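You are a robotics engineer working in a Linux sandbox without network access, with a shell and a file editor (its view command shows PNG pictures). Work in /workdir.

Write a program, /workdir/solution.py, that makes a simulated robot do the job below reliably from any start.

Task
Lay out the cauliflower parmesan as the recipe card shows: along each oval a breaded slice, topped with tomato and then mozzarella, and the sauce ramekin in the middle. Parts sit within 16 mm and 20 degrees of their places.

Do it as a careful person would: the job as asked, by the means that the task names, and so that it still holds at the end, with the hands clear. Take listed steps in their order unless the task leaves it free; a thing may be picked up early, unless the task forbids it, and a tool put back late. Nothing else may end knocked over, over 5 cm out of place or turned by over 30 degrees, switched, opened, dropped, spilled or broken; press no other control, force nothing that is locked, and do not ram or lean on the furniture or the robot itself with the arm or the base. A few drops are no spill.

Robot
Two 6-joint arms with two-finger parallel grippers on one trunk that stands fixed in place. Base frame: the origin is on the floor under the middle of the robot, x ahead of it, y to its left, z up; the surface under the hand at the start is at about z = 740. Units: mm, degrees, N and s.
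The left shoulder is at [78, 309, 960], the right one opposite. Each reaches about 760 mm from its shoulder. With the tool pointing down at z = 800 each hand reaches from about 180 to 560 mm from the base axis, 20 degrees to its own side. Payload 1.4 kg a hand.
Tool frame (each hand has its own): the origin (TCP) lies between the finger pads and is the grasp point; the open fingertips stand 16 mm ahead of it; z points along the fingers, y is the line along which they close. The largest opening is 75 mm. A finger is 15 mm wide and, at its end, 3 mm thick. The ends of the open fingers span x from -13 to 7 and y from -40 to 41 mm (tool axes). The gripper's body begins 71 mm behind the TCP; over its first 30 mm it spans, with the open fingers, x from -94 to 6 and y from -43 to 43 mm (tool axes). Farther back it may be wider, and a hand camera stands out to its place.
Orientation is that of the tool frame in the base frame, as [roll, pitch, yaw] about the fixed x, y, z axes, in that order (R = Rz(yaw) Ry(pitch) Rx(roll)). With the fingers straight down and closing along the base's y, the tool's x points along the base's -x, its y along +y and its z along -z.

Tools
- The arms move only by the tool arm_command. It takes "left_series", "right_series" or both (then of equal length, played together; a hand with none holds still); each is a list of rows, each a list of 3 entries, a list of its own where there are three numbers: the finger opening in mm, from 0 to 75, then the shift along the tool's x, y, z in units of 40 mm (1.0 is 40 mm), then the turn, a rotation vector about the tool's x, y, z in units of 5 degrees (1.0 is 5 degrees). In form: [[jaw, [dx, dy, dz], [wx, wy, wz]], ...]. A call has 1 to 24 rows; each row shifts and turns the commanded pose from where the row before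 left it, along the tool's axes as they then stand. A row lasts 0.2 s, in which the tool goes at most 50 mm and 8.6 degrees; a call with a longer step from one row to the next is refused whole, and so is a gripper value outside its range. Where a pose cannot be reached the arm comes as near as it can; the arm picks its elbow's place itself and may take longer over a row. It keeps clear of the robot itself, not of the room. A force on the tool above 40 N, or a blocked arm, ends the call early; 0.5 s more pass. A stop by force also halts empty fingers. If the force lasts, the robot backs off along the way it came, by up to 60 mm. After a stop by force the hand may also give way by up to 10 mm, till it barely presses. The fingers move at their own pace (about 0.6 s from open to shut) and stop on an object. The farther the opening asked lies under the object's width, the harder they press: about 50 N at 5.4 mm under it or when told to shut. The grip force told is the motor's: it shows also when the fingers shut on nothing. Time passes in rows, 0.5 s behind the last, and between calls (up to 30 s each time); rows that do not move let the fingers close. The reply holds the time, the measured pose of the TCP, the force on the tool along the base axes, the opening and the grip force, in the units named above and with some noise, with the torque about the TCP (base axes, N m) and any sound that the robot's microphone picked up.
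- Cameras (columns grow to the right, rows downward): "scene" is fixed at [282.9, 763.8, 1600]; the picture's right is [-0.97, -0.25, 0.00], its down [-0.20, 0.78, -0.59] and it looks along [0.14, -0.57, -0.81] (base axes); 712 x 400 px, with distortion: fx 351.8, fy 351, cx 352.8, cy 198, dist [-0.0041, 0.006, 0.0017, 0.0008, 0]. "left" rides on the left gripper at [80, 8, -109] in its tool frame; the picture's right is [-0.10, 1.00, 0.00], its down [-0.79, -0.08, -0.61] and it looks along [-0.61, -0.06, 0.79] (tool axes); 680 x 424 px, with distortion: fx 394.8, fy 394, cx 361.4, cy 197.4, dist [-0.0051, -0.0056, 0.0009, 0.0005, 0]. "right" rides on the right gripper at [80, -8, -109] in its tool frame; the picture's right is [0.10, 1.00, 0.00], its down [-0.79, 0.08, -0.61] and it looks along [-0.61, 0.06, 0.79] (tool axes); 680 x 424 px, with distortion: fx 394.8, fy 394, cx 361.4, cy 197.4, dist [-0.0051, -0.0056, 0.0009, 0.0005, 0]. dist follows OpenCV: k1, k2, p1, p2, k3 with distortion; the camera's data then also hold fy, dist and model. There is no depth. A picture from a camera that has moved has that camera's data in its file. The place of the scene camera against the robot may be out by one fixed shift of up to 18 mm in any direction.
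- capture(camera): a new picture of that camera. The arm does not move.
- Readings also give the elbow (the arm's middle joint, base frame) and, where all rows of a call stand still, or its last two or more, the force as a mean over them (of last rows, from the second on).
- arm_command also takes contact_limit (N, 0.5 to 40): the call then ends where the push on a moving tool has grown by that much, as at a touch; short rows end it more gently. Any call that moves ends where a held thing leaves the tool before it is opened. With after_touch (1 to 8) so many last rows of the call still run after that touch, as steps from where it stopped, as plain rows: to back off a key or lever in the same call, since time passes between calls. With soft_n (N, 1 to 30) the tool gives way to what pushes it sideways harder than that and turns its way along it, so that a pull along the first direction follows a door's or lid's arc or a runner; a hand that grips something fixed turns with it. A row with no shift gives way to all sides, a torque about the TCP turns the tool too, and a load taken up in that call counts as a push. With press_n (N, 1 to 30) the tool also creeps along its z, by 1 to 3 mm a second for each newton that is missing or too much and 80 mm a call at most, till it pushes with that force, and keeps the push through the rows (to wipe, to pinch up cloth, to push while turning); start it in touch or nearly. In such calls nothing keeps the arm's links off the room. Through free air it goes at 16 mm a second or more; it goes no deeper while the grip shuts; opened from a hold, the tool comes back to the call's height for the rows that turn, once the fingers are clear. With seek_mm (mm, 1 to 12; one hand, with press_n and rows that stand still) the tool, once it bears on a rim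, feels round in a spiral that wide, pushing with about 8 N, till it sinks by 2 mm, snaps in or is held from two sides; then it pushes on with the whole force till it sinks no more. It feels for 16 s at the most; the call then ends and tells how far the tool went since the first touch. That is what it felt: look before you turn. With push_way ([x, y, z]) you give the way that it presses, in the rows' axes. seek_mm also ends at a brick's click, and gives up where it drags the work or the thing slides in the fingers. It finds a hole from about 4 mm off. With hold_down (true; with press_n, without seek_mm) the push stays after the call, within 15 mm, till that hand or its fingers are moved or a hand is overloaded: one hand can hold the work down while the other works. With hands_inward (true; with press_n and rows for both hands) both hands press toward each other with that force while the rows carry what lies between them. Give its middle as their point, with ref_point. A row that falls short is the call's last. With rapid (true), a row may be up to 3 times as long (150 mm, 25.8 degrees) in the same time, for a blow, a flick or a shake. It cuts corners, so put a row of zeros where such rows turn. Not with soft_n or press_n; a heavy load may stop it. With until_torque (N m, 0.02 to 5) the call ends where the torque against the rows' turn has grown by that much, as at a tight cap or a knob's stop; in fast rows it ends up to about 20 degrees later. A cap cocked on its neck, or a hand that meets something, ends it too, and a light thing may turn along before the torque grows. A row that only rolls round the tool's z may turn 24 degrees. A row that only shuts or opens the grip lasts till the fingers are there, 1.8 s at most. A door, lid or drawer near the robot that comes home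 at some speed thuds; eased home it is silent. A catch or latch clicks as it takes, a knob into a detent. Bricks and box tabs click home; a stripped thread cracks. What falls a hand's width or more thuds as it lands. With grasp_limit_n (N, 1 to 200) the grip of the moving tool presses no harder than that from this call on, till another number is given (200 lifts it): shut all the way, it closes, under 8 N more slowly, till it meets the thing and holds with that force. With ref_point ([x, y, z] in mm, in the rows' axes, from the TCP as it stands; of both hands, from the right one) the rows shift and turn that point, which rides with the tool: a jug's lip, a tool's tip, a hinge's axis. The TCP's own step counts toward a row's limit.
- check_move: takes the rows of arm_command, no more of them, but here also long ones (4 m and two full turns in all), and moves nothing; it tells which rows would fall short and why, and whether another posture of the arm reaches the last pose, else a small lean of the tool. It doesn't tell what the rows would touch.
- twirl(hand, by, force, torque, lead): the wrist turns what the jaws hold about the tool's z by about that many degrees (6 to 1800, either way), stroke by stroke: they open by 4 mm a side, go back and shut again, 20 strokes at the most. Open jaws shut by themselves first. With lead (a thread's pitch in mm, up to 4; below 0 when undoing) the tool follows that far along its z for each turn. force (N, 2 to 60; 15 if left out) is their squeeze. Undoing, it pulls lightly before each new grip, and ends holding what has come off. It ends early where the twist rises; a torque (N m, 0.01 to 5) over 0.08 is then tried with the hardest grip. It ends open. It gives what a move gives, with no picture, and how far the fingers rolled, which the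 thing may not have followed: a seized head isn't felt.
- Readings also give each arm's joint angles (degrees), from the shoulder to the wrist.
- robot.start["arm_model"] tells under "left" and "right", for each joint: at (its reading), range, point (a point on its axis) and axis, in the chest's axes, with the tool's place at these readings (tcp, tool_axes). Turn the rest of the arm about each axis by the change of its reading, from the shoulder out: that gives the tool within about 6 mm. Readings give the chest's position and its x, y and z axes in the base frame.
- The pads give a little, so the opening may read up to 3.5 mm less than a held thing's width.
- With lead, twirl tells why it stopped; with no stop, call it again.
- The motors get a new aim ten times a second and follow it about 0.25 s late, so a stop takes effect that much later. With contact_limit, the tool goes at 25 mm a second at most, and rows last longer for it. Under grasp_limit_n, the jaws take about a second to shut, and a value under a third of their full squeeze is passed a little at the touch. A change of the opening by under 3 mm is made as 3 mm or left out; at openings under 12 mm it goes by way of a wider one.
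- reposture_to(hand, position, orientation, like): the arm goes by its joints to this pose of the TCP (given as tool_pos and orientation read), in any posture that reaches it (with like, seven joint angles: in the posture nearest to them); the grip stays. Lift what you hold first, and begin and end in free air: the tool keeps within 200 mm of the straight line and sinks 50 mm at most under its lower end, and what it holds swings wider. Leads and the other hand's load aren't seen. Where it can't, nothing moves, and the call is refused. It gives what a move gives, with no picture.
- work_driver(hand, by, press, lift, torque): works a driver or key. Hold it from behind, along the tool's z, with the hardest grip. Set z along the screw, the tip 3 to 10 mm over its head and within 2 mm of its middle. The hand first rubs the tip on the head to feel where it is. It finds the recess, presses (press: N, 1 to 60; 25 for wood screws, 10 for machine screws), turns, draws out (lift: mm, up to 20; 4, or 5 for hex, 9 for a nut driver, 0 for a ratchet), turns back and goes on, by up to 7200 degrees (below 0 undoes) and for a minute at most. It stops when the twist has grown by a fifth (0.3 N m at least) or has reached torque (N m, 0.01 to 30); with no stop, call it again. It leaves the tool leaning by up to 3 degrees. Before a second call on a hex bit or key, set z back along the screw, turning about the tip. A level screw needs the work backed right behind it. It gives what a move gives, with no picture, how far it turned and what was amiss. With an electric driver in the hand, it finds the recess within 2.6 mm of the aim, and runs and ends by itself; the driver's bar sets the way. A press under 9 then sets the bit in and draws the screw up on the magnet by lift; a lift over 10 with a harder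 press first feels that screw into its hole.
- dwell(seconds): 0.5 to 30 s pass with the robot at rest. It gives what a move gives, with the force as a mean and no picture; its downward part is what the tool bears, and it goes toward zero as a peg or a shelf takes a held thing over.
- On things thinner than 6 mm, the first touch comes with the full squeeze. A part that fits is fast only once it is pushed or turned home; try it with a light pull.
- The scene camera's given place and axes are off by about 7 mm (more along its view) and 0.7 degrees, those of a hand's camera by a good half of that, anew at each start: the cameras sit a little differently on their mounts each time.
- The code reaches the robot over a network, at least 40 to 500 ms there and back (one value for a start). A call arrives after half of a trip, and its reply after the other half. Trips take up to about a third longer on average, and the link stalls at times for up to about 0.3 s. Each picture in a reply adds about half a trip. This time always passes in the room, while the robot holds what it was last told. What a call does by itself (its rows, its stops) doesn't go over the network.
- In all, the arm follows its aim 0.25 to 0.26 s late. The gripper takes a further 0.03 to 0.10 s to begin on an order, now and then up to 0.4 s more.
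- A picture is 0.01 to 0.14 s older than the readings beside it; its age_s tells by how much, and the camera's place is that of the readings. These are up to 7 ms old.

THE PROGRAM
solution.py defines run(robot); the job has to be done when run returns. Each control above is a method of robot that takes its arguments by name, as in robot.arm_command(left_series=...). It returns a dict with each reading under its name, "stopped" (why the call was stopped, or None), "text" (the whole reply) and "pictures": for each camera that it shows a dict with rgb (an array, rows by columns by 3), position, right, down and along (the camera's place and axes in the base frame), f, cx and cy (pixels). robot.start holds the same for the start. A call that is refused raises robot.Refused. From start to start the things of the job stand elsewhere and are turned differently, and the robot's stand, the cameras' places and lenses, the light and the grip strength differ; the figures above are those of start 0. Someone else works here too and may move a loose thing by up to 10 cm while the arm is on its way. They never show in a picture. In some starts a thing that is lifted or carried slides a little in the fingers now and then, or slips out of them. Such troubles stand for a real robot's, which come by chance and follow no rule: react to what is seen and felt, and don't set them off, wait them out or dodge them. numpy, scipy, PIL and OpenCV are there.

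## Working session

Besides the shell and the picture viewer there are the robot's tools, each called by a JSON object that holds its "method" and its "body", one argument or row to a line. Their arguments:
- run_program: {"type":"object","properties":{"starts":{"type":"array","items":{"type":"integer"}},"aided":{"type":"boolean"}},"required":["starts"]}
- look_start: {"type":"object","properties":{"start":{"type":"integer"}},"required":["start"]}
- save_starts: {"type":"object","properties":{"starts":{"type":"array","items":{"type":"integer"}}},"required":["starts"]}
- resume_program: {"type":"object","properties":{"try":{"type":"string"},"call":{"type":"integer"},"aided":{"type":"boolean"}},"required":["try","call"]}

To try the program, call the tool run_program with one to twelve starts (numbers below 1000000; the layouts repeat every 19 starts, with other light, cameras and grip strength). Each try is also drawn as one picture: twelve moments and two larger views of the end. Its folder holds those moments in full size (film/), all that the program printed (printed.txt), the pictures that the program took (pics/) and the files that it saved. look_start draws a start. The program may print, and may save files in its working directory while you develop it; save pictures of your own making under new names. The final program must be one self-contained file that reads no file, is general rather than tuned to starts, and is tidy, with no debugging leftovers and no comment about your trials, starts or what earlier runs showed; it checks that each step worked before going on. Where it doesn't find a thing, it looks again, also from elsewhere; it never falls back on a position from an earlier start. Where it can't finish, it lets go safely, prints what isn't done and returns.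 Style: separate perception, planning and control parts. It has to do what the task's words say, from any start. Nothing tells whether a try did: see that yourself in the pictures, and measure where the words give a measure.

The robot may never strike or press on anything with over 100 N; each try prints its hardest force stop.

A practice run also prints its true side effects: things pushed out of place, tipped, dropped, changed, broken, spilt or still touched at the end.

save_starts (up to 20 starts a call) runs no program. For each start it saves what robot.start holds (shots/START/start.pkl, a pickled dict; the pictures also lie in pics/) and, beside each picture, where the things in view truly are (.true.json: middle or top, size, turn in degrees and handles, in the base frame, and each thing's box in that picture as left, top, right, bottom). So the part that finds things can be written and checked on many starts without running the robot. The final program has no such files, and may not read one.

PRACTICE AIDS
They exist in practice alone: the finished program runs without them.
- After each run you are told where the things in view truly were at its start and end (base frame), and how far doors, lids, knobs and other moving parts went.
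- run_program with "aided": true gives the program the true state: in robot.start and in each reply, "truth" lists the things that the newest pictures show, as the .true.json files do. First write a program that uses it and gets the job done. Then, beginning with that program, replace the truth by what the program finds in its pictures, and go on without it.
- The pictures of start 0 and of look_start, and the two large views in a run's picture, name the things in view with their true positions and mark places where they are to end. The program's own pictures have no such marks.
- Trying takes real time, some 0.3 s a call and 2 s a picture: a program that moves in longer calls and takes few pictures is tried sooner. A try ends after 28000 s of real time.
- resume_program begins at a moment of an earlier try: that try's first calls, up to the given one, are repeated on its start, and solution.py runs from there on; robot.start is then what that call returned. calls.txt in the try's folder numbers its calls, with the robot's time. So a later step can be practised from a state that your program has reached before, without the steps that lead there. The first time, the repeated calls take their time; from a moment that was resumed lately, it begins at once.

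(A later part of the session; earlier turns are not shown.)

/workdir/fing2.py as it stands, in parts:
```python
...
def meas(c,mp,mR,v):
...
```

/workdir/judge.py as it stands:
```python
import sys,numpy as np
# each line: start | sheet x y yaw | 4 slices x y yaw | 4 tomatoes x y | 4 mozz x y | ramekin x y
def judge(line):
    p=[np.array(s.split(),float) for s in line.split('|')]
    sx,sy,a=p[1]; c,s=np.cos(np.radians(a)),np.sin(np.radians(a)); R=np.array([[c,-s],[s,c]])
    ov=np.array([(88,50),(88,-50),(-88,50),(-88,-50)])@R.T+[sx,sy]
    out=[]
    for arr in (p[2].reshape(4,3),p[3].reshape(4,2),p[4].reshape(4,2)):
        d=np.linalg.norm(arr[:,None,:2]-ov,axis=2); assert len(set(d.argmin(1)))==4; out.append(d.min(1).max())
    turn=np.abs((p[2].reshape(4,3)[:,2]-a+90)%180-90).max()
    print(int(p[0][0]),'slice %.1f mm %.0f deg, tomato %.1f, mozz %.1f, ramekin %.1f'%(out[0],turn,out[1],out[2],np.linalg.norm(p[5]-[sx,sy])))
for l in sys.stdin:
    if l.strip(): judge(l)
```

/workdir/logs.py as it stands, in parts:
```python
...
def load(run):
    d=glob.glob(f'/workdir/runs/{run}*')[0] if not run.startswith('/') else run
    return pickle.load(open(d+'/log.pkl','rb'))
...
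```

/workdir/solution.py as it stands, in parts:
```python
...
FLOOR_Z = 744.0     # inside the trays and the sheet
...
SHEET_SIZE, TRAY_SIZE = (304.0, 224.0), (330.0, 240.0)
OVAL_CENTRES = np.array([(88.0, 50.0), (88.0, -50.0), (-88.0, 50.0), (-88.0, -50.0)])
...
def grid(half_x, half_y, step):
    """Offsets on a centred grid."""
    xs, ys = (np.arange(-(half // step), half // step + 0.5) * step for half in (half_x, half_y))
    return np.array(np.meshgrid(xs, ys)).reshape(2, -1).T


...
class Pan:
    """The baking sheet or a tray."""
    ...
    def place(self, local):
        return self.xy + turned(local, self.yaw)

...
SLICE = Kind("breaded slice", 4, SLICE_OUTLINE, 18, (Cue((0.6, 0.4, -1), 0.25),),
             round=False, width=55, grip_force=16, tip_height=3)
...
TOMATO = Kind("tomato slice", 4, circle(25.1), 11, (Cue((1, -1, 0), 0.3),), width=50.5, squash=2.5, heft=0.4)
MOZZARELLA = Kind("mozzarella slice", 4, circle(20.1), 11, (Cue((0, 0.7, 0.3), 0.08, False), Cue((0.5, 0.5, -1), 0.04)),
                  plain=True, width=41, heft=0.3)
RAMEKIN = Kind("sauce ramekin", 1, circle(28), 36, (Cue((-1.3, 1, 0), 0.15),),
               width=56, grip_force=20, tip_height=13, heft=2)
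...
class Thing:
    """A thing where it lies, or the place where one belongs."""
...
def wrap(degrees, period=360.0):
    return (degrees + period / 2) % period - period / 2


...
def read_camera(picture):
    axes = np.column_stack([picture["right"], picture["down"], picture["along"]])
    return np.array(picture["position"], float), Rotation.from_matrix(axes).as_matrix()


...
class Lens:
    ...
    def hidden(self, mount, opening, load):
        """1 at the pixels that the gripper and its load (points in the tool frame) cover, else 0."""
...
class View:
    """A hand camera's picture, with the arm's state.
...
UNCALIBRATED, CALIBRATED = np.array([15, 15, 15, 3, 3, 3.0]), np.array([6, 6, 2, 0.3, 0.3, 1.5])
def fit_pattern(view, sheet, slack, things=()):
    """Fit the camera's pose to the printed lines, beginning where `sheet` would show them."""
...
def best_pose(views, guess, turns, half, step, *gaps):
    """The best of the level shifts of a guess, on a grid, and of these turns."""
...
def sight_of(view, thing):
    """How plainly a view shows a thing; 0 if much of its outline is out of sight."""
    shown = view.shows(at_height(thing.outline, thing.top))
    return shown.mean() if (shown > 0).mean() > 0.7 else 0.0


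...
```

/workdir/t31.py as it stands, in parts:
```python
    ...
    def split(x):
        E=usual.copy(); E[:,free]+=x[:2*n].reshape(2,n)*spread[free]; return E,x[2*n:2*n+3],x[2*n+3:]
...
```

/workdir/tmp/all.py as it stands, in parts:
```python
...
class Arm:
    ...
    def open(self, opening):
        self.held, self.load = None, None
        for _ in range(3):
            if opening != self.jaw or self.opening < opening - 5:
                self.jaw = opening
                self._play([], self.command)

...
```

View /workdir/runs/030_start70/film.png

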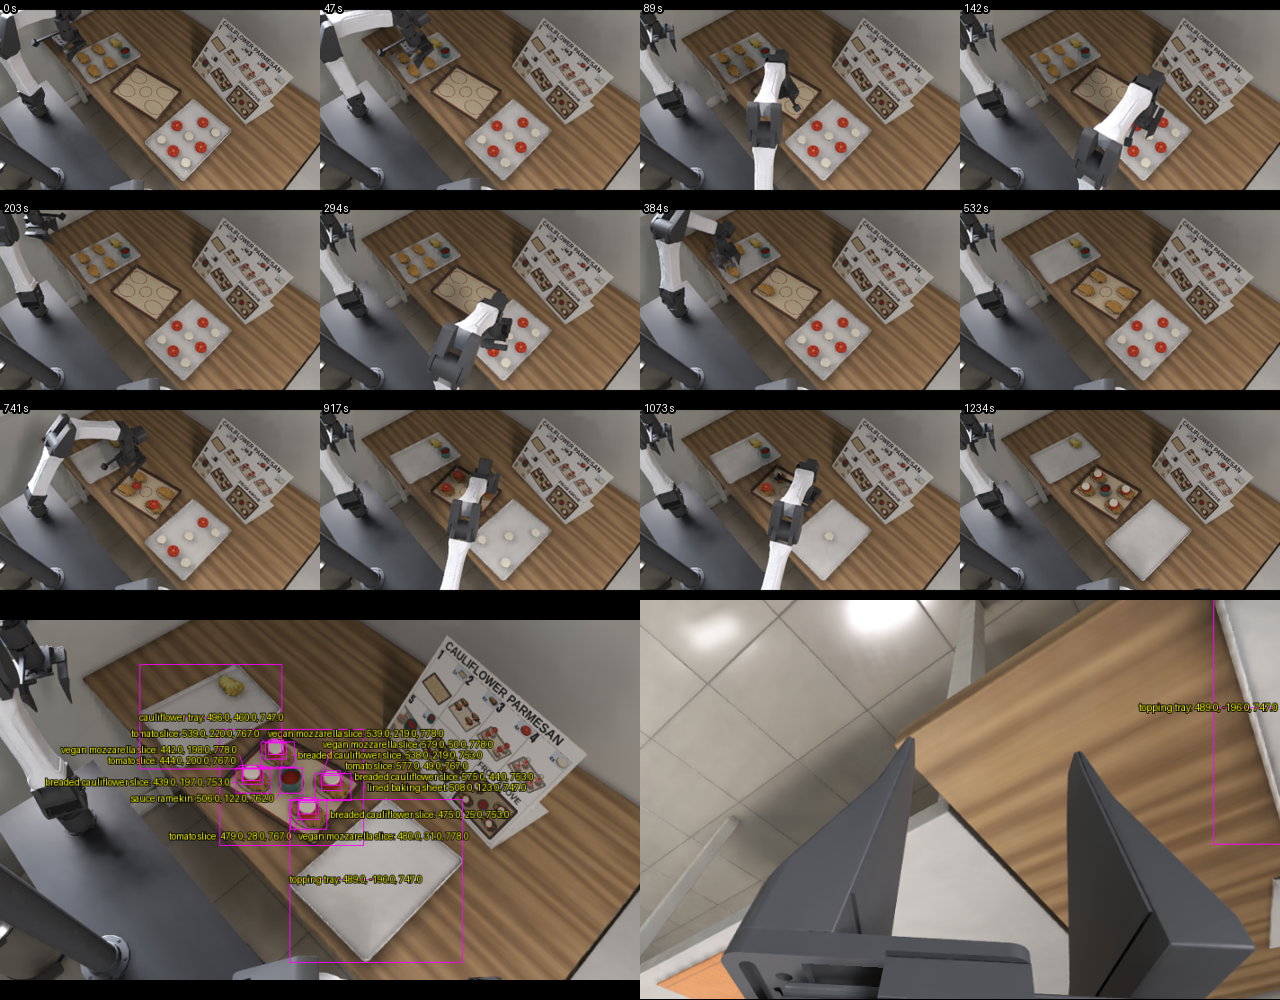

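{"method": "run_program", "body": {
  "starts": [73,74,75,76,77,78]
}}

```text
start 73: the program ran to its end; ended at 1213 s after 519 calls; force stops 0; side effects: none; picture: runs/031_start73/film.png
truly, at the start (base frame, mm): lined baking sheet middle [528.0, 164.0, 747.0], turned -80.0 degrees; breaded cauliflower slice middle [379.0, 574.0, 753.0], turned -88.0 degrees; tomato slice middle [398.0, -158.0, 749.0], turned -89.0 degrees; vegan mozzarella slice middle [397.0, -85.0, 749.0], turned -89.0 degrees; breaded cauliflower slice middle [376.0, 456.0, 753.0], turned 85.0 degrees; tomato slice middle [497.0, -83.0, 749.0], turned -39.0 degrees; vegan mozzarella slice middle [399.0, -231.0, 749.0], turned -89.0 degrees; breaded cauliflower slice middle [479.0, 571.0, 753.0], turned 92.0 degrees; tomato slice middle [499.0, -229.0, 749.0], turned 11.0 degrees; vegan mozzarella slice middle [498.0, -156.0, 749.0], turned -89.0 degrees; breaded cauliflower slice middle [476.0, 453.0, 753.0], turned -95.0 degrees; tomato slice middle [598.0, -155.0, 749.0], turned 61.0 degrees; vegan mozzarella slice middle [599.0, -228.0, 749.0], turned -89.0 degrees; sauce ramekin middle [581.0, 449.0, 762.0], turned -92.0 degrees; topping tray middle [498.0, -156.0, 747.0], turned -89.0 degrees; cauliflower tray middle [483.0, 512.0, 747.0], turned -92.0 degrees
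truly, at the end (base frame, mm): lined baking sheet middle [528.0, 164.0, 747.0], turned -80.0 degrees; breaded cauliflower slice middle [492.0, 69.0, 753.0], turned -79.0 degrees; vegan mozzarella slice middle [589.0, 85.0, 778.0], turned -50.0 degrees; breaded cauliflower slice middle [591.0, 86.0, 753.0], turned -81.0 degrees; tomato slice middle [496.0, 70.0, 767.0], turned 1.0 degrees; tomato slice middle [594.0, 86.0, 767.0], turned 97.0 degrees; vegan mozzarella slice middle [497.0, 70.0, 778.0], turned 2.0 degrees; sauce ramekin middle [530.0, 162.0, 762.0], turned -131.0 degrees; cauliflower tray middle [483.0, 512.0, 747.0], turned -92.0 degrees; topping tray middle [498.0, -156.0, 747.0], turned -89.0 degrees
Looking again: a mozzarella slice does not lie between the fingers.
Looking again: the fingers do not get down beside a mozzarella slice.
All parts are in place.

start 74: the program ran to its end; ended at 1157 s after 509 calls; force stops 0; side effects: none; picture: runs/031_start74/film.png
truly, at the start (base frame, mm): lined baking sheet middle [430.0, 114.0, 747.0], turned -84.0 degrees; breaded cauliflower slice middle [365.0, 490.0, 753.0], turned -72.0 degrees; tomato slice middle [335.0, -228.0, 749.0], turned -91.0 degrees; vegan mozzarella slice middle [337.0, -155.0, 749.0], turned -91.0 degrees; breaded cauliflower slice middle [394.0, 376.0, 753.0], turned 101.0 degrees; tomato slice middle [437.0, -157.0, 749.0], turned -41.0 degrees; vegan mozzarella slice middle [334.0, -301.0, 749.0], turned -91.0 degrees; breaded cauliflower slice middle [462.0, 514.0, 753.0], turned 108.0 degrees; tomato slice middle [434.0, -303.0, 749.0], turned 9.0 degrees; vegan mozzarella slice middle [435.0, -230.0, 749.0], turned -91.0 degrees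; breaded cauliflower slice middle [491.0, 400.0, 753.0], turned -79.0 degrees; tomato slice middle [535.0, -232.0, 749.0], turned 59.0 degrees; vegan mozzarella slice middle [534.0, -305.0, 749.0], turned -91.0 degrees; sauce ramekin middle [593.0, 425.0, 762.0], turned -76.0 degrees; topping tray middle [435.0, -230.0, 747.0], turned -91.0 degrees; cauliflower tray middle [481.0, 458.0, 747.0], turned -76.0 degrees
truly, at the end (base frame, mm): lined baking sheet middle [430.0, 114.0, 747.0], turned -84.0 degrees; breaded cauliflower slice middle [372.0, 197.0, 753.0], turned -84.0 degrees; tomato slice middle [373.0, 200.0, 767.0], turned -73.0 degrees; vegan mozzarella slice middle [471.0, 204.0, 778.0], turned -46.0 degrees; breaded cauliflower slice middle [389.0, 21.0, 753.0], turned -87.0 degrees; tomato slice middle [476.0, 206.0, 767.0], turned -5.0 degrees; vegan mozzarella slice middle [390.0, 23.0, 778.0], turned -83.0 degrees; breaded cauliflower slice middle [469.0, 209.0, 753.0], turned -85.0 degrees; tomato slice middle [392.0, 25.0, 767.0], turned 7.0 degrees; vegan mozzarella slice middle [369.0, 197.0, 778.0], turned -44.0 degrees; breaded cauliflower slice middle [489.0, 31.0, 753.0], turned -85.0 degrees; tomato slice middle [490.0, 33.0, 767.0], turned 87.0 degrees; vegan mozzarella slice middle [489.0, 32.0, 778.0], turned -93.0 degrees; sauce ramekin middle [424.0, 117.0, 762.0], turned -116.0 degrees; cauliflower tray middle [482.0, 458.0, 747.0], turned -76.0 degrees; topping tray middle [435.0, -230.0, 747.0], turned -91.0 degrees
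All parts are in place.

start 75: the program ran to its end; ended at 1071 s after 452 calls; force stops 0; side effects: none; picture: runs/031_start75/film.png
truly, at the start (base frame, mm): lined baking sheet middle [478.0, 105.0, 747.0], turned -92.0 degrees; breaded cauliflower slice middle [369.0, 515.0, 753.0], turned -98.0 degrees; tomato slice middle [341.0, -217.0, 749.0], turned -89.0 degrees; vegan mozzarella slice middle [339.0, -144.0, 749.0], turned -89.0 degrees; breaded cauliflower slice middle [345.0, 400.0, 753.0], turned 75.0 degrees; tomato slice middle [439.0, -142.0, 749.0], turned -39.0 degrees; vegan mozzarella slice middle [343.0, -290.0, 749.0], turned -89.0 degrees; breaded cauliflower slice middle [467.0, 495.0, 753.0], turned 82.0 degrees; tomato slice middle [443.0, -288.0, 749.0], turned 11.0 degrees; vegan mozzarella slice middle [441.0, -215.0, 749.0], turned -89.0 degrees; breaded cauliflower slice middle [443.0, 380.0, 753.0], turned -105.0 degrees; tomato slice middle [541.0, -213.0, 749.0], turned 61.0 degrees; vegan mozzarella slice middle [542.0, -286.0, 749.0], turned -89.0 degrees; sauce ramekin middle [546.0, 358.0, 762.0], turned -102.0 degrees; cauliflower tray middle [460.0, 436.0, 747.0], turned -102.0 degrees; topping tray middle [441.0, -215.0, 747.0], turned -89.0 degrees
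truly, at the end (base frame, mm): lined baking sheet middle [478.0, 105.0, 747.0], turned -92.0 degrees; breaded cauliflower slice middle [429.0, 195.0, 753.0], turned -94.0 degrees; tomato slice middle [432.0, 194.0, 767.0], turned -42.0 degrees; vegan mozzarella slice middle [534.0, 190.0, 778.0], turned -42.0 degrees; breaded cauliflower slice middle [426.0, 17.0, 753.0], turned -91.0 degrees; tomato slice middle [529.0, 191.0, 767.0], turned -2.0 degrees; vegan mozzarella slice middle [425.0, 20.0, 778.0], turned -92.0 degrees; breaded cauliflower slice middle [527.0, 9.0, 753.0], turned -102.0 degrees; tomato slice middle [421.0, 16.0, 767.0], turned -2.0 degrees; vegan mozzarella slice middle [431.0, 197.0, 778.0], turned -42.0 degrees; breaded cauliflower slice middle [531.0, 191.0, 753.0], turned -93.0 degrees; tomato slice middle [524.0, 16.0, 767.0], turned 88.0 degrees; vegan mozzarella slice middle [525.0, 16.0, 778.0], turned -92.0 degrees; sauce ramekin middle [478.0, 106.0, 762.0], turned -141.0 degrees; topping tray middle [441.0, -215.0, 747.0], turned -89.0 degrees; cauliflower tray middle [460.0, 436.0, 747.0], turned -101.0 degrees
All parts are in place.

start 76: the program ran to its end; ended at 1370 s after 516 calls; force stops 0; side effects: none; picture: runs/031_start76/film.png
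truly, at the start (base frame, mm): lined baking sheet middle [495.0, 171.0, 747.0], turned -19.0 degrees; breaded cauliflower slice middle [416.0, 562.0, 753.0], turned -83.0 degrees; tomato slice middle [404.0, -169.0, 749.0], turned -94.0 degrees; vegan mozzarella slice middle [409.0, -96.0, 749.0], turned -94.0 degrees; breaded cauliflower slice middle [423.0, 444.0, 753.0], turned 90.0 degrees; tomato slice middle [509.0, -102.0, 749.0], turned -44.0 degrees; vegan mozzarella slice middle [399.0, -241.0, 749.0], turned -94.0 degrees; breaded cauliflower slice middle [516.0, 568.0, 753.0], turned 97.0 degrees; tomato slice middle [499.0, -248.0, 749.0], turned 6.0 degrees; vegan mozzarella slice middle [504.0, -175.0, 749.0], turned -94.0 degrees; breaded cauliflower slice middle [523.0, 450.0, 753.0], turned -90.0 degrees; tomato slice middle [604.0, -181.0, 749.0], turned 56.0 degrees; vegan mozzarella slice middle [599.0, -254.0, 749.0], turned -94.0 degrees; sauce ramekin middle [628.0, 455.0, 762.0], turned -87.0 degrees; topping tray middle [504.0, -175.0, 747.0], turned -94.0 degrees; cauliflower tray middle [525.0, 509.0, 747.0], turned -87.0 degrees
truly, at the end (base frame, mm): lined baking sheet middle [495.0, 171.0, 747.0], turned -19.0 degrees; breaded cauliflower slice middle [428.0, 247.0, 753.0], turned -21.0 degrees; tomato slice middle [427.0, 248.0, 767.0], turned -54.0 degrees; vegan mozzarella slice middle [432.0, 246.0, 778.0], turned -53.0 degrees; breaded cauliflower slice middle [564.0, 92.0, 753.0], turned -20.0 degrees; tomato slice middle [598.0, 188.0, 767.0], turned -3.0 degrees; vegan mozzarella slice middle [597.0, 187.0, 778.0], turned -43.0 degrees; breaded cauliflower slice middle [596.0, 186.0, 753.0], turned -21.0 degrees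; tomato slice middle [394.0, 152.0, 767.0], turned 6.0 degrees; vegan mozzarella slice middle [396.0, 155.0, 778.0], turned -63.0 degrees; breaded cauliflower slice middle [397.0, 151.0, 753.0], turned -20.0 degrees; tomato slice middle [561.0, 96.0, 767.0], turned 97.0 degrees; vegan mozzarella slice middle [563.0, 98.0, 778.0], turned -3.0 degrees; sauce ramekin middle [495.0, 173.0, 762.0], turned -117.0 degrees; cauliflower tray middle [524.0, 509.0, 747.0], turned -87.0 degrees; topping tray middle [504.0, -175.0, 747.0], turned -94.0 degrees
All parts are in place.

start 77: the program ran to its end; ended at 1426 s after 543 calls; force stops 0; side effects: none; picture: runs/031_start77/film.png
truly, at the start (base frame, mm): lined baking sheet middle [330.0, 150.0, 747.0], turned -6.0 degrees; breaded cauliflower slice middle [288.0, 478.0, 753.0], turned -86.0 degrees; tomato slice middle [247.0, -163.0, 749.0], turned -88.0 degrees; vegan mozzarella slice middle [245.0, -90.0, 749.0], turned -88.0 degrees; breaded cauliflower slice middle [288.0, 360.0, 753.0], turned 87.0 degrees; tomato slice middle [345.0, -87.0, 749.0], turned -38.0 degrees; vegan mozzarella slice middle [250.0, -236.0, 749.0], turned -88.0 degrees; breaded cauliflower slice middle [388.0, 477.0, 753.0], turned 94.0 degrees; tomato slice middle [350.0, -233.0, 749.0], turned 12.0 degrees; vegan mozzarella slice middle [347.0, -160.0, 749.0], turned -88.0 degrees; breaded cauliflower slice middle [387.0, 359.0, 753.0], turned -93.0 degrees; tomato slice middle [447.0, -157.0, 749.0], turned 62.0 degrees; vegan mozzarella slice middle [449.0, -230.0, 749.0], turned -88.0 degrees; sauce ramekin middle [493.0, 358.0, 762.0], turned -90.0 degrees; cauliflower tray middle [393.0,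 418.0, 747.0], turned -90.0 degrees; topping tray middle [347.0, -160.0, 747.0], turned -88.0 degrees
truly, at the end (base frame, mm): lined baking sheet middle [330.0, 150.0, 747.0], turned -6.0 degrees; breaded cauliflower slice middle [242.0, 106.0, 753.0], turned -6.0 degrees; tomato slice middle [249.0, 209.0, 767.0], turned 178.0 degrees; vegan mozzarella slice middle [249.0, 207.0, 778.0], turned -74.0 degrees; breaded cauliflower slice middle [417.0, 88.0, 753.0], turned -4.0 degrees; tomato slice middle [422.0, 188.0, 767.0], turned -4.0 degrees; vegan mozzarella slice middle [237.0, 110.0, 778.0], turned -153.0 degrees; breaded cauliflower slice middle [426.0, 189.0, 753.0], turned -10.0 degrees; tomato slice middle [240.0, 109.0, 767.0], turned -44.0 degrees; vegan mozzarella slice middle [427.0, 189.0, 778.0], turned -44.0 degrees; breaded cauliflower slice middle [248.0, 201.0, 753.0], turned 2.0 degrees; tomato slice middle [410.0, 91.0, 767.0], turned 86.0 degrees; vegan mozzarella slice middle [412.0, 89.0, 778.0], turned -81.0 degrees; sauce ramekin middle [332.0, 149.0, 762.0], turned -120.0 degrees; cauliflower tray middle [393.0, 418.0, 747.0], turned -90.0 degrees; topping tray middle [347.0, -160.0, 747.0], turned -88.0 degrees
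Looking again: a breaded slice slipped out.
All parts are in place.

start 78: the program ran to its end; ended at 1020 s after 446 calls; force stops 0; side effects: none; picture: runs/031_start78/film.png
truly, at the start (base frame, mm): lined baking sheet middle [491.0, 279.0, 747.0], turned -107.0 degrees; breaded cauliflower slice middle [426.0, 670.0, 753.0], turned -88.0 degrees; tomato slice middle [393.0, -90.0, 749.0], turned -86.0 degrees; vegan mozzarella slice middle [387.0, -17.0, 749.0], turned -86.0 degrees; breaded cauliflower slice middle [423.0, 553.0, 753.0], turned 85.0 degrees; tomato slice middle [487.0, -10.0, 749.0], turned -36.0 degrees; vegan mozzarella slice middle [398.0, -163.0, 749.0], turned -86.0 degrees; breaded cauliflower slice middle [526.0, 668.0, 753.0], turned 92.0 degrees; tomato slice middle [498.0, -155.0, 749.0], turned 14.0 degrees; vegan mozzarella slice middle [492.0, -83.0, 749.0], turned -86.0 degrees; breaded cauliflower slice middle [523.0, 550.0, 753.0], turned -95.0 degrees; tomato slice middle [592.0, -75.0, 749.0], turned 64.0 degrees; vegan mozzarella slice middle [598.0, -148.0, 749.0], turned -86.0 degrees; sauce ramekin middle [628.0, 546.0, 762.0], turned -92.0 degrees; topping tray middle [492.0, -83.0, 747.0], turned -86.0 degrees; cauliflower tray middle [529.0, 609.0, 747.0], turned -92.0 degrees
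truly, at the end (base frame, mm): lined baking sheet middle [491.0, 279.0, 747.0], turned -107.0 degrees; breaded cauliflower slice middle [471.0, 379.0, 753.0], turned -109.0 degrees; tomato slice middle [468.0, 379.0, 767.0], turned -22.0 degrees; vegan mozzarella slice middle [470.0, 379.0, 778.0], turned -32.0 degrees; breaded cauliflower slice middle [420.0, 209.0, 753.0], turned -109.0 degrees; tomato slice middle [565.0, 348.0, 767.0], turned 19.0 degrees; vegan mozzarella slice middle [509.0, 182.0, 778.0], turned -51.0 degrees; breaded cauliflower slice middle [514.0, 179.0, 753.0], turned -109.0 degrees; tomato slice middle [510.0, 181.0, 767.0], turned 49.0 degrees; vegan mozzarella slice middle [565.0, 349.0, 778.0], turned -41.0 degrees; breaded cauliflower slice middle [562.0, 348.0, 753.0], turned -109.0 degrees; tomato slice middle [417.0, 209.0, 767.0], turned 98.0 degrees; vegan mozzarella slice middle [416.0, 210.0, 778.0], turned 8.0 degrees; sauce ramekin middle [486.0, 278.0, 762.0], turned -121.0 degrees; cauliflower tray middle [529.0, 609.0, 747.0], turned -92.0 degrees
All parts are in place.
```

```bash
cd /workdir && grep -n -i -E "left the|thud|stop|sound" runs/030_start70/calls.txt | head; sed -n 1,3p runs/030_start70/calls.txt | cut -c1-250; ls runs/030_start70/pics | wc -l
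```

```text
1 0.8 s reposture_to
2 4.2 s arm_command
3 5.0 s reposture_to
262
```

View /workdir/runs/031_start73/film.png

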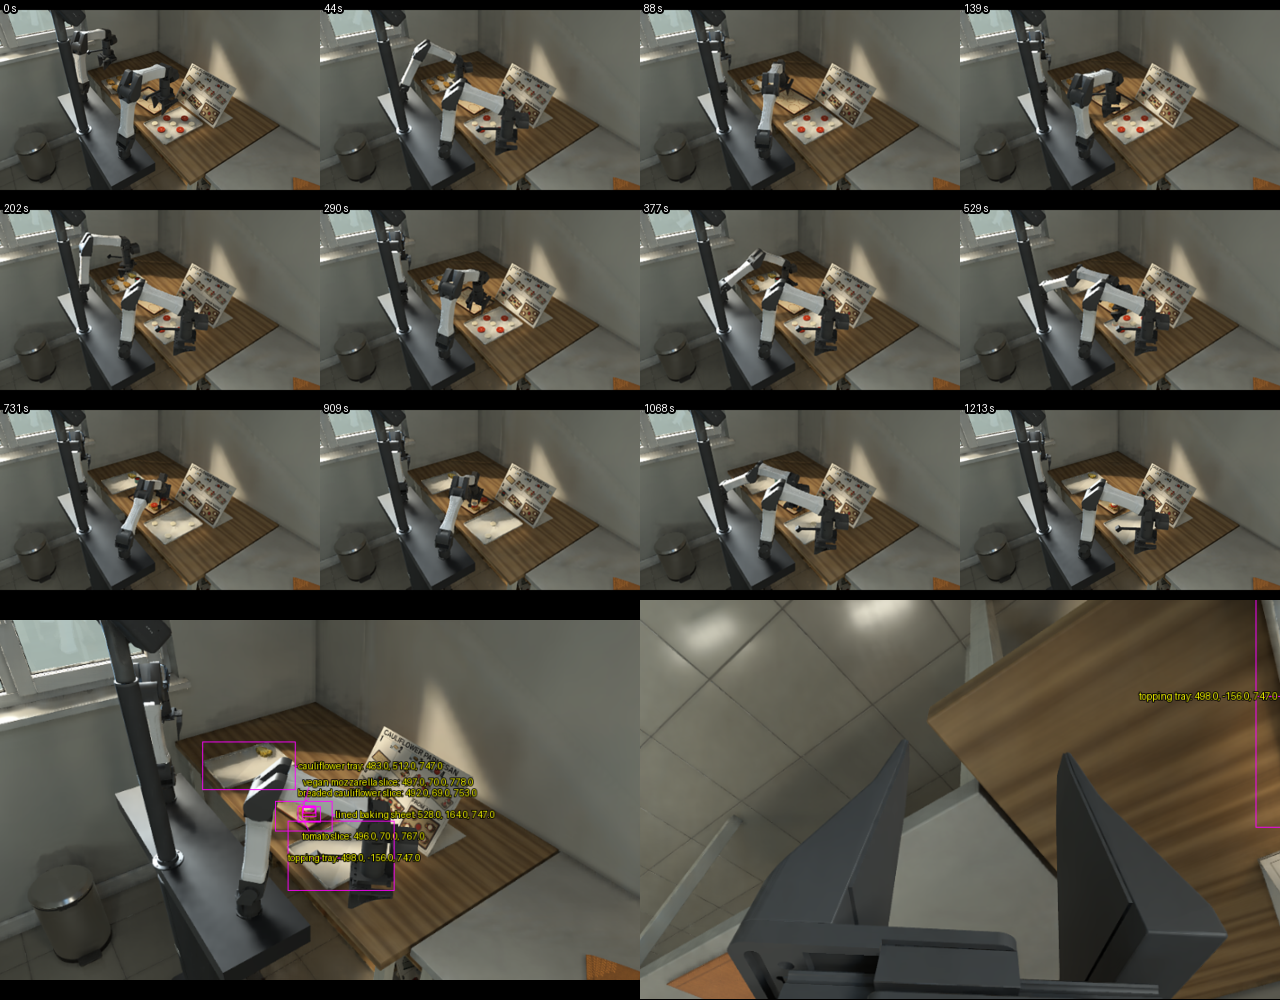

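```bash
cd /workdir && python judge.py <<'EOF'
74|430 114 -84|372 197 -84 389 21 -87 469 209 -85 489 31 -85|373 200 476 206 392 25 490 33|471 204 390 23 369 197 489 32|424 117
75|478 105 -92|429 195 -94 426 17 -91 527 9 -102 531 191 -93|432 194 529 191 421 16 524 16|534 190 425 20 431 197 525 16|478 106
76|495 171 -19|428 247 -21 564 92 -20 596 186 -21 397 151 -20|427 248 598 188 394 152 561 96|432 246 597 187 396 155 563 98|495 173
77|330 150 -6|242 106 -6 417 88 -4 426 189 -10 248 201 2|249 209 422 188 240 109 410 91|249 207 237 110 427 189 412 89|332 149
78|491 279 -107|471 379 -109 420 209 -109 514 179 -109 562 348 -109|468 379 565 348 510 181 417 209|470 379 509 182 565 349 416 210|486 278
EOF
ls runs/031_start73/pics | tail -16; tail -22 runs/031_start73/calls.txt
```

```text
74 slice 2.7 mm 3 deg, tomato 5.5, mozz 2.8, ramekin 6.7
75 slice 6.6 mm 10 deg, tomato 4.8, mozz 3.2, ramekin 1.0
76 slice 3.9 mm 2 deg, tomato 3.9, mozz 4.0, ramekin 2.0
77 slice 7.9 mm 8 deg, tomato 2.8, mozz 4.5, ramekin 2.2
78 slice 2.6 mm 2 deg, tomato 3.2, mozz 4.5, ramekin 5.1
545_left.json
545_left.png
553_left.json
553_left.png
555_left.json
555_left.png
557_left.json
557_left.png
560_left.json
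560_left.png
562_left.json
562_left.png
568_right.json
568_right.png
571_right.json
571_right.png
498 1154.6 s arm_command
499 1154.7 s capture
500 1157.4 s arm_command
501 1157.5 s capture
502 1162.7 s arm_command
503 1162.8 s capture
504 1168.3 s arm_command
505 1173.4 s arm_command
506 1173.5 s capture
507 1177.4 s arm_command
508 1177.5 s capture
509 1183.0 s arm_command
510 1185.8 s arm_command
511 1191.2 s arm_command
512 1194.3 s arm_command
513 1194.4 s capture
514 1199.9 s arm_command
515 1205.0 s arm_command
516 1205.3 s capture
517 1206.3 s reposture_to
518 1211.9 s arm_command
519 1213.4 s arm_command
```

```bash
cd /workdir && python - <<'EOF'
from PIL import Image
import glob
fs=sorted(glob.glob('runs/031_start73/pics/*.png'))[-6:]
im=Image.new('RGB',(1360,424*3))
for i,f in enumerate(fs): im.paste(Image.open(f).convert('RGB'),(680*(i%2),424*(i//2)))
im.save('end73.png'); print(fs)
EOF
```

```text
['runs/031_start73/pics/555_left.png', 'runs/031_start73/pics/557_left.png', 'runs/031_start73/pics/560_left.png', 'runs/031_start73/pics/562_left.png', 'runs/031_start73/pics/568_right.png', 'runs/031_start73/pics/571_right.png']
```

View /workdir/end73.png

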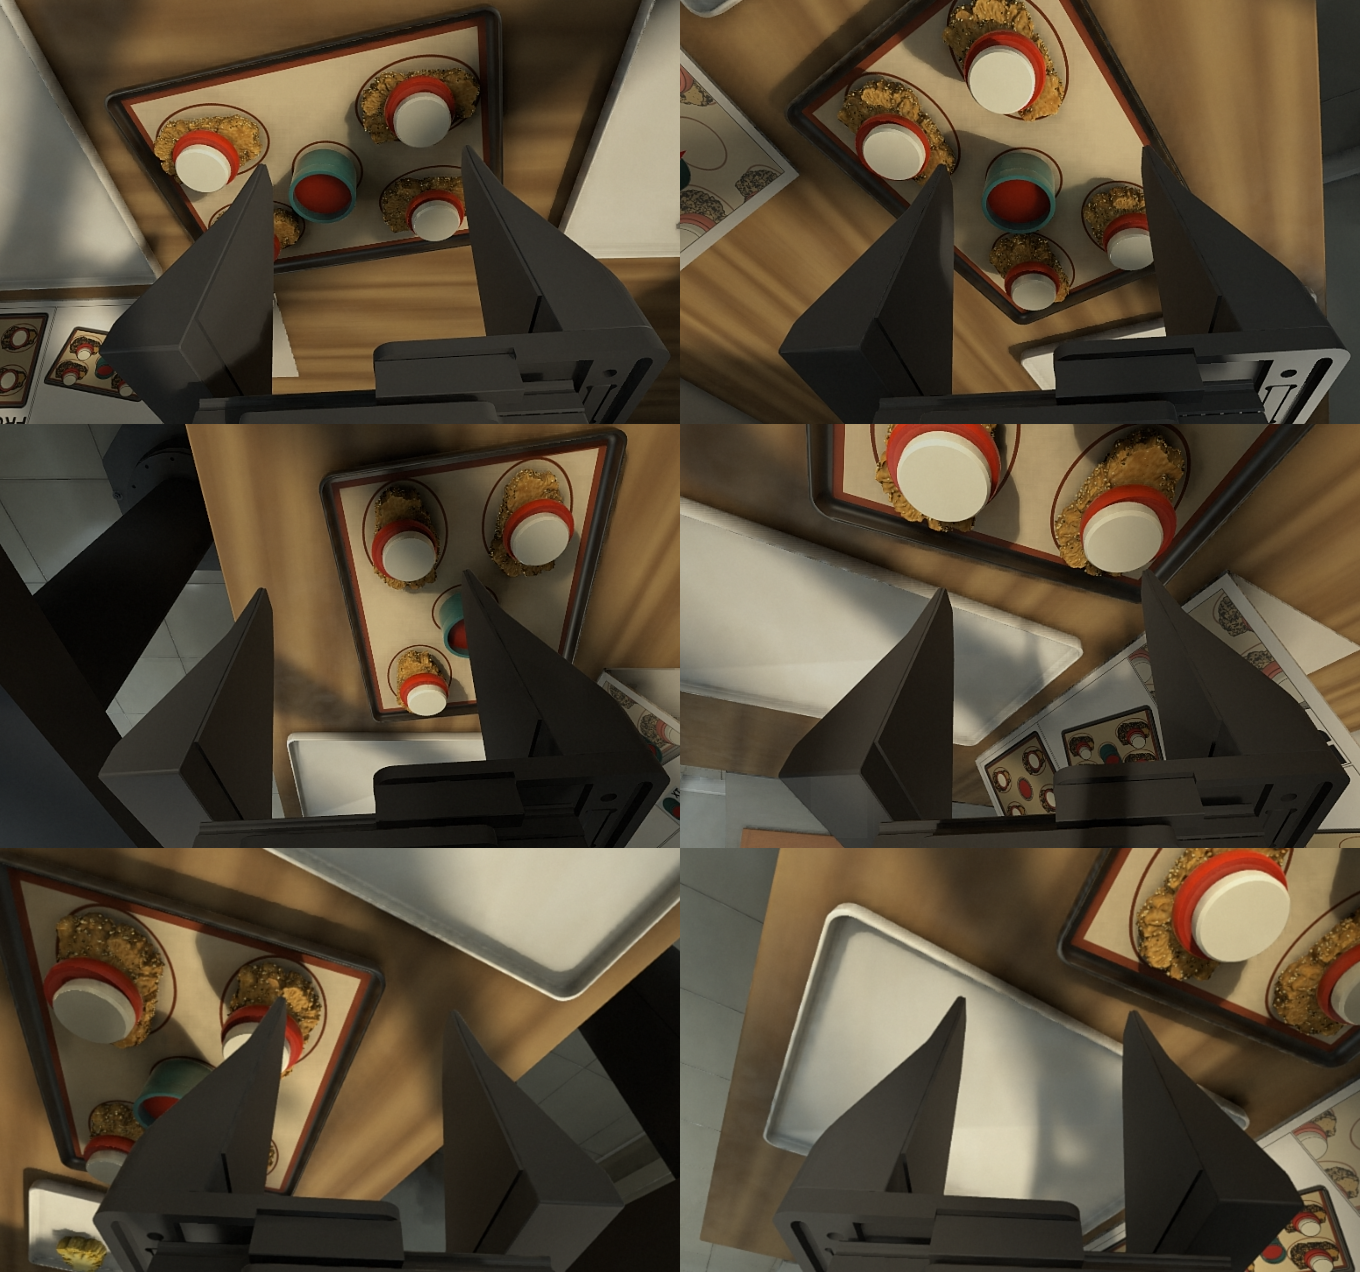

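```bash
cd /workdir && cat > meas.py <<'EOF'
"""measure stacks in a hand picture against the printed pattern: python meas.py pic x y yaw"""
import sys,json,numpy as np,cv2
from PIL import Image
from solution import *
class M:
    pass
def measure(f,sheet):
    d=json.load(open(f.replace('.png','.json'))); d['rgb']=np.array(Image.open(f).convert('RGB'))
    v=View.__new__(View); v.lens=Lens(d); v.position,v.axes=read_camera(d); v.model=v.joints=v.drive=None
    v.logs=np.log(cv2.GaussianBlur(d['rgb'].astype(np.float32),(0,0),0.9)+8)
    hand='left' if 'left' in f else 'right'; s=1 if hand=='left' else -1
    mount=(np.array([80,8*s,-109.]),Rotation.from_matrix(np.column_stack([[-0.1*s,1,0],[-0.79,-0.08*s,-0.61],[-0.61,-0.06*s,0.79]])).as_matrix())
    v.logs[v.lens.hidden(mount,75,None)>0]=np.nan
    things=[Thing(k,xy,sheet.yaw,z) for k,z in ((SLICE,744),(TOMATO,762),(MOZZARELLA,773)) for xy in sheet.place(OVAL_CENTRES)]+[Thing(RAMEKIN,sheet.xy)]
    fits=[fit_pattern(v,Pan(SHEET_SIZE,sheet.xy+o,sheet.yaw+a),UNCALIBRATED,things) for o in grid(16,16,8) for a in (-3,0,3)]
    fit=max((x for x in fits if x),key=lambda x:x.count)
    v.position,v.axes=fit.position+[0,0,FLOOR_Z],fit.axes
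    print(f,'lines',fit.count,round(fit.share,2))
    for c in OVAL_CENTRES:
        out=[]
        for k,z in ((SLICE,744),(TOMATO,762),(MOZZARELLA,773)):
            t=Thing(k,c.copy(),0.0,z)
            if sight_of(v,t)<0.2: continue
            r=best_pose([v],t,[0] if k.round else list(range(-24,25,2))+list(range(156,205,2)),18,1.0,1.5)
            out.append('%s %.1f mm%s (%.2f)'%(k.name.split()[0],np.linalg.norm(r.xy-c),'' if k.round else ' %.0f deg'%wrap(r.yaw,180),r.score))
        print('  oval at',sheet.place(c).round(),'; '.join(out))
sheet=Pan(SHEET_SIZE,np.array(sys.argv[1:3],float),float(sys.argv[3]))
for f in sys.argv[4:]: measure(f,sheet)
EOF
python meas.py 528 164 -80 runs/031_start73/pics/557_left.png runs/031_start73/pics/560_left.png runs/031_start73/pics/555_left.png
```

```text
runs/031_start73/pics/557_left.png lines 120 0.85
  oval at [593.  86.] breaded 1.0 mm 0 deg (0.64); tomato 4.1 mm (0.80); mozzarella 5.1 mm (0.99)
  oval at [494.  69.] breaded 2.2 mm 2 deg (0.67); tomato 4.5 mm (0.60); mozzarella 3.6 mm (1.00)
  oval at [562. 259.] breaded 1.0 mm -2 deg (0.57); tomato 1.4 mm (0.50); mozzarella 3.6 mm (0.96)
  oval at [463. 242.] 
runs/031_start73/pics/560_left.png lines 120 0.9
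  oval at [593.  86.] 
  oval at [494.  69.] breaded 1.0 mm 2 deg (0.50); tomato 2.2 mm (0.57); mozzarella 4.5 mm (0.94)
  oval at [562. 259.] breaded 4.1 mm 10 deg (0.58); tomato 1.4 mm (0.56); mozzarella 2.2 mm (0.99)
  oval at [463. 242.] breaded 1.0 mm 2 deg (0.62); tomato 2.2 mm (0.48); mozzarella 1.0 mm (1.00)
runs/031_start73/pics/555_left.png lines 128 0.96
  oval at [593.  86.] 
  oval at [494.  69.] breaded 5.1 mm 8 deg (0.58); tomato 2.2 mm (0.59); mozzarella 3.6 mm (0.95)
  oval at [562. 259.] breaded 1.0 mm -6 deg (0.55); tomato 1.4 mm (0.50); mozzarella 3.2 mm (0.97)
  oval at [463. 242.] breaded 2.2 mm 2 deg (0.64); tomato 3.0 mm (0.53); mozzarella 2.0 mm (1.00)
```

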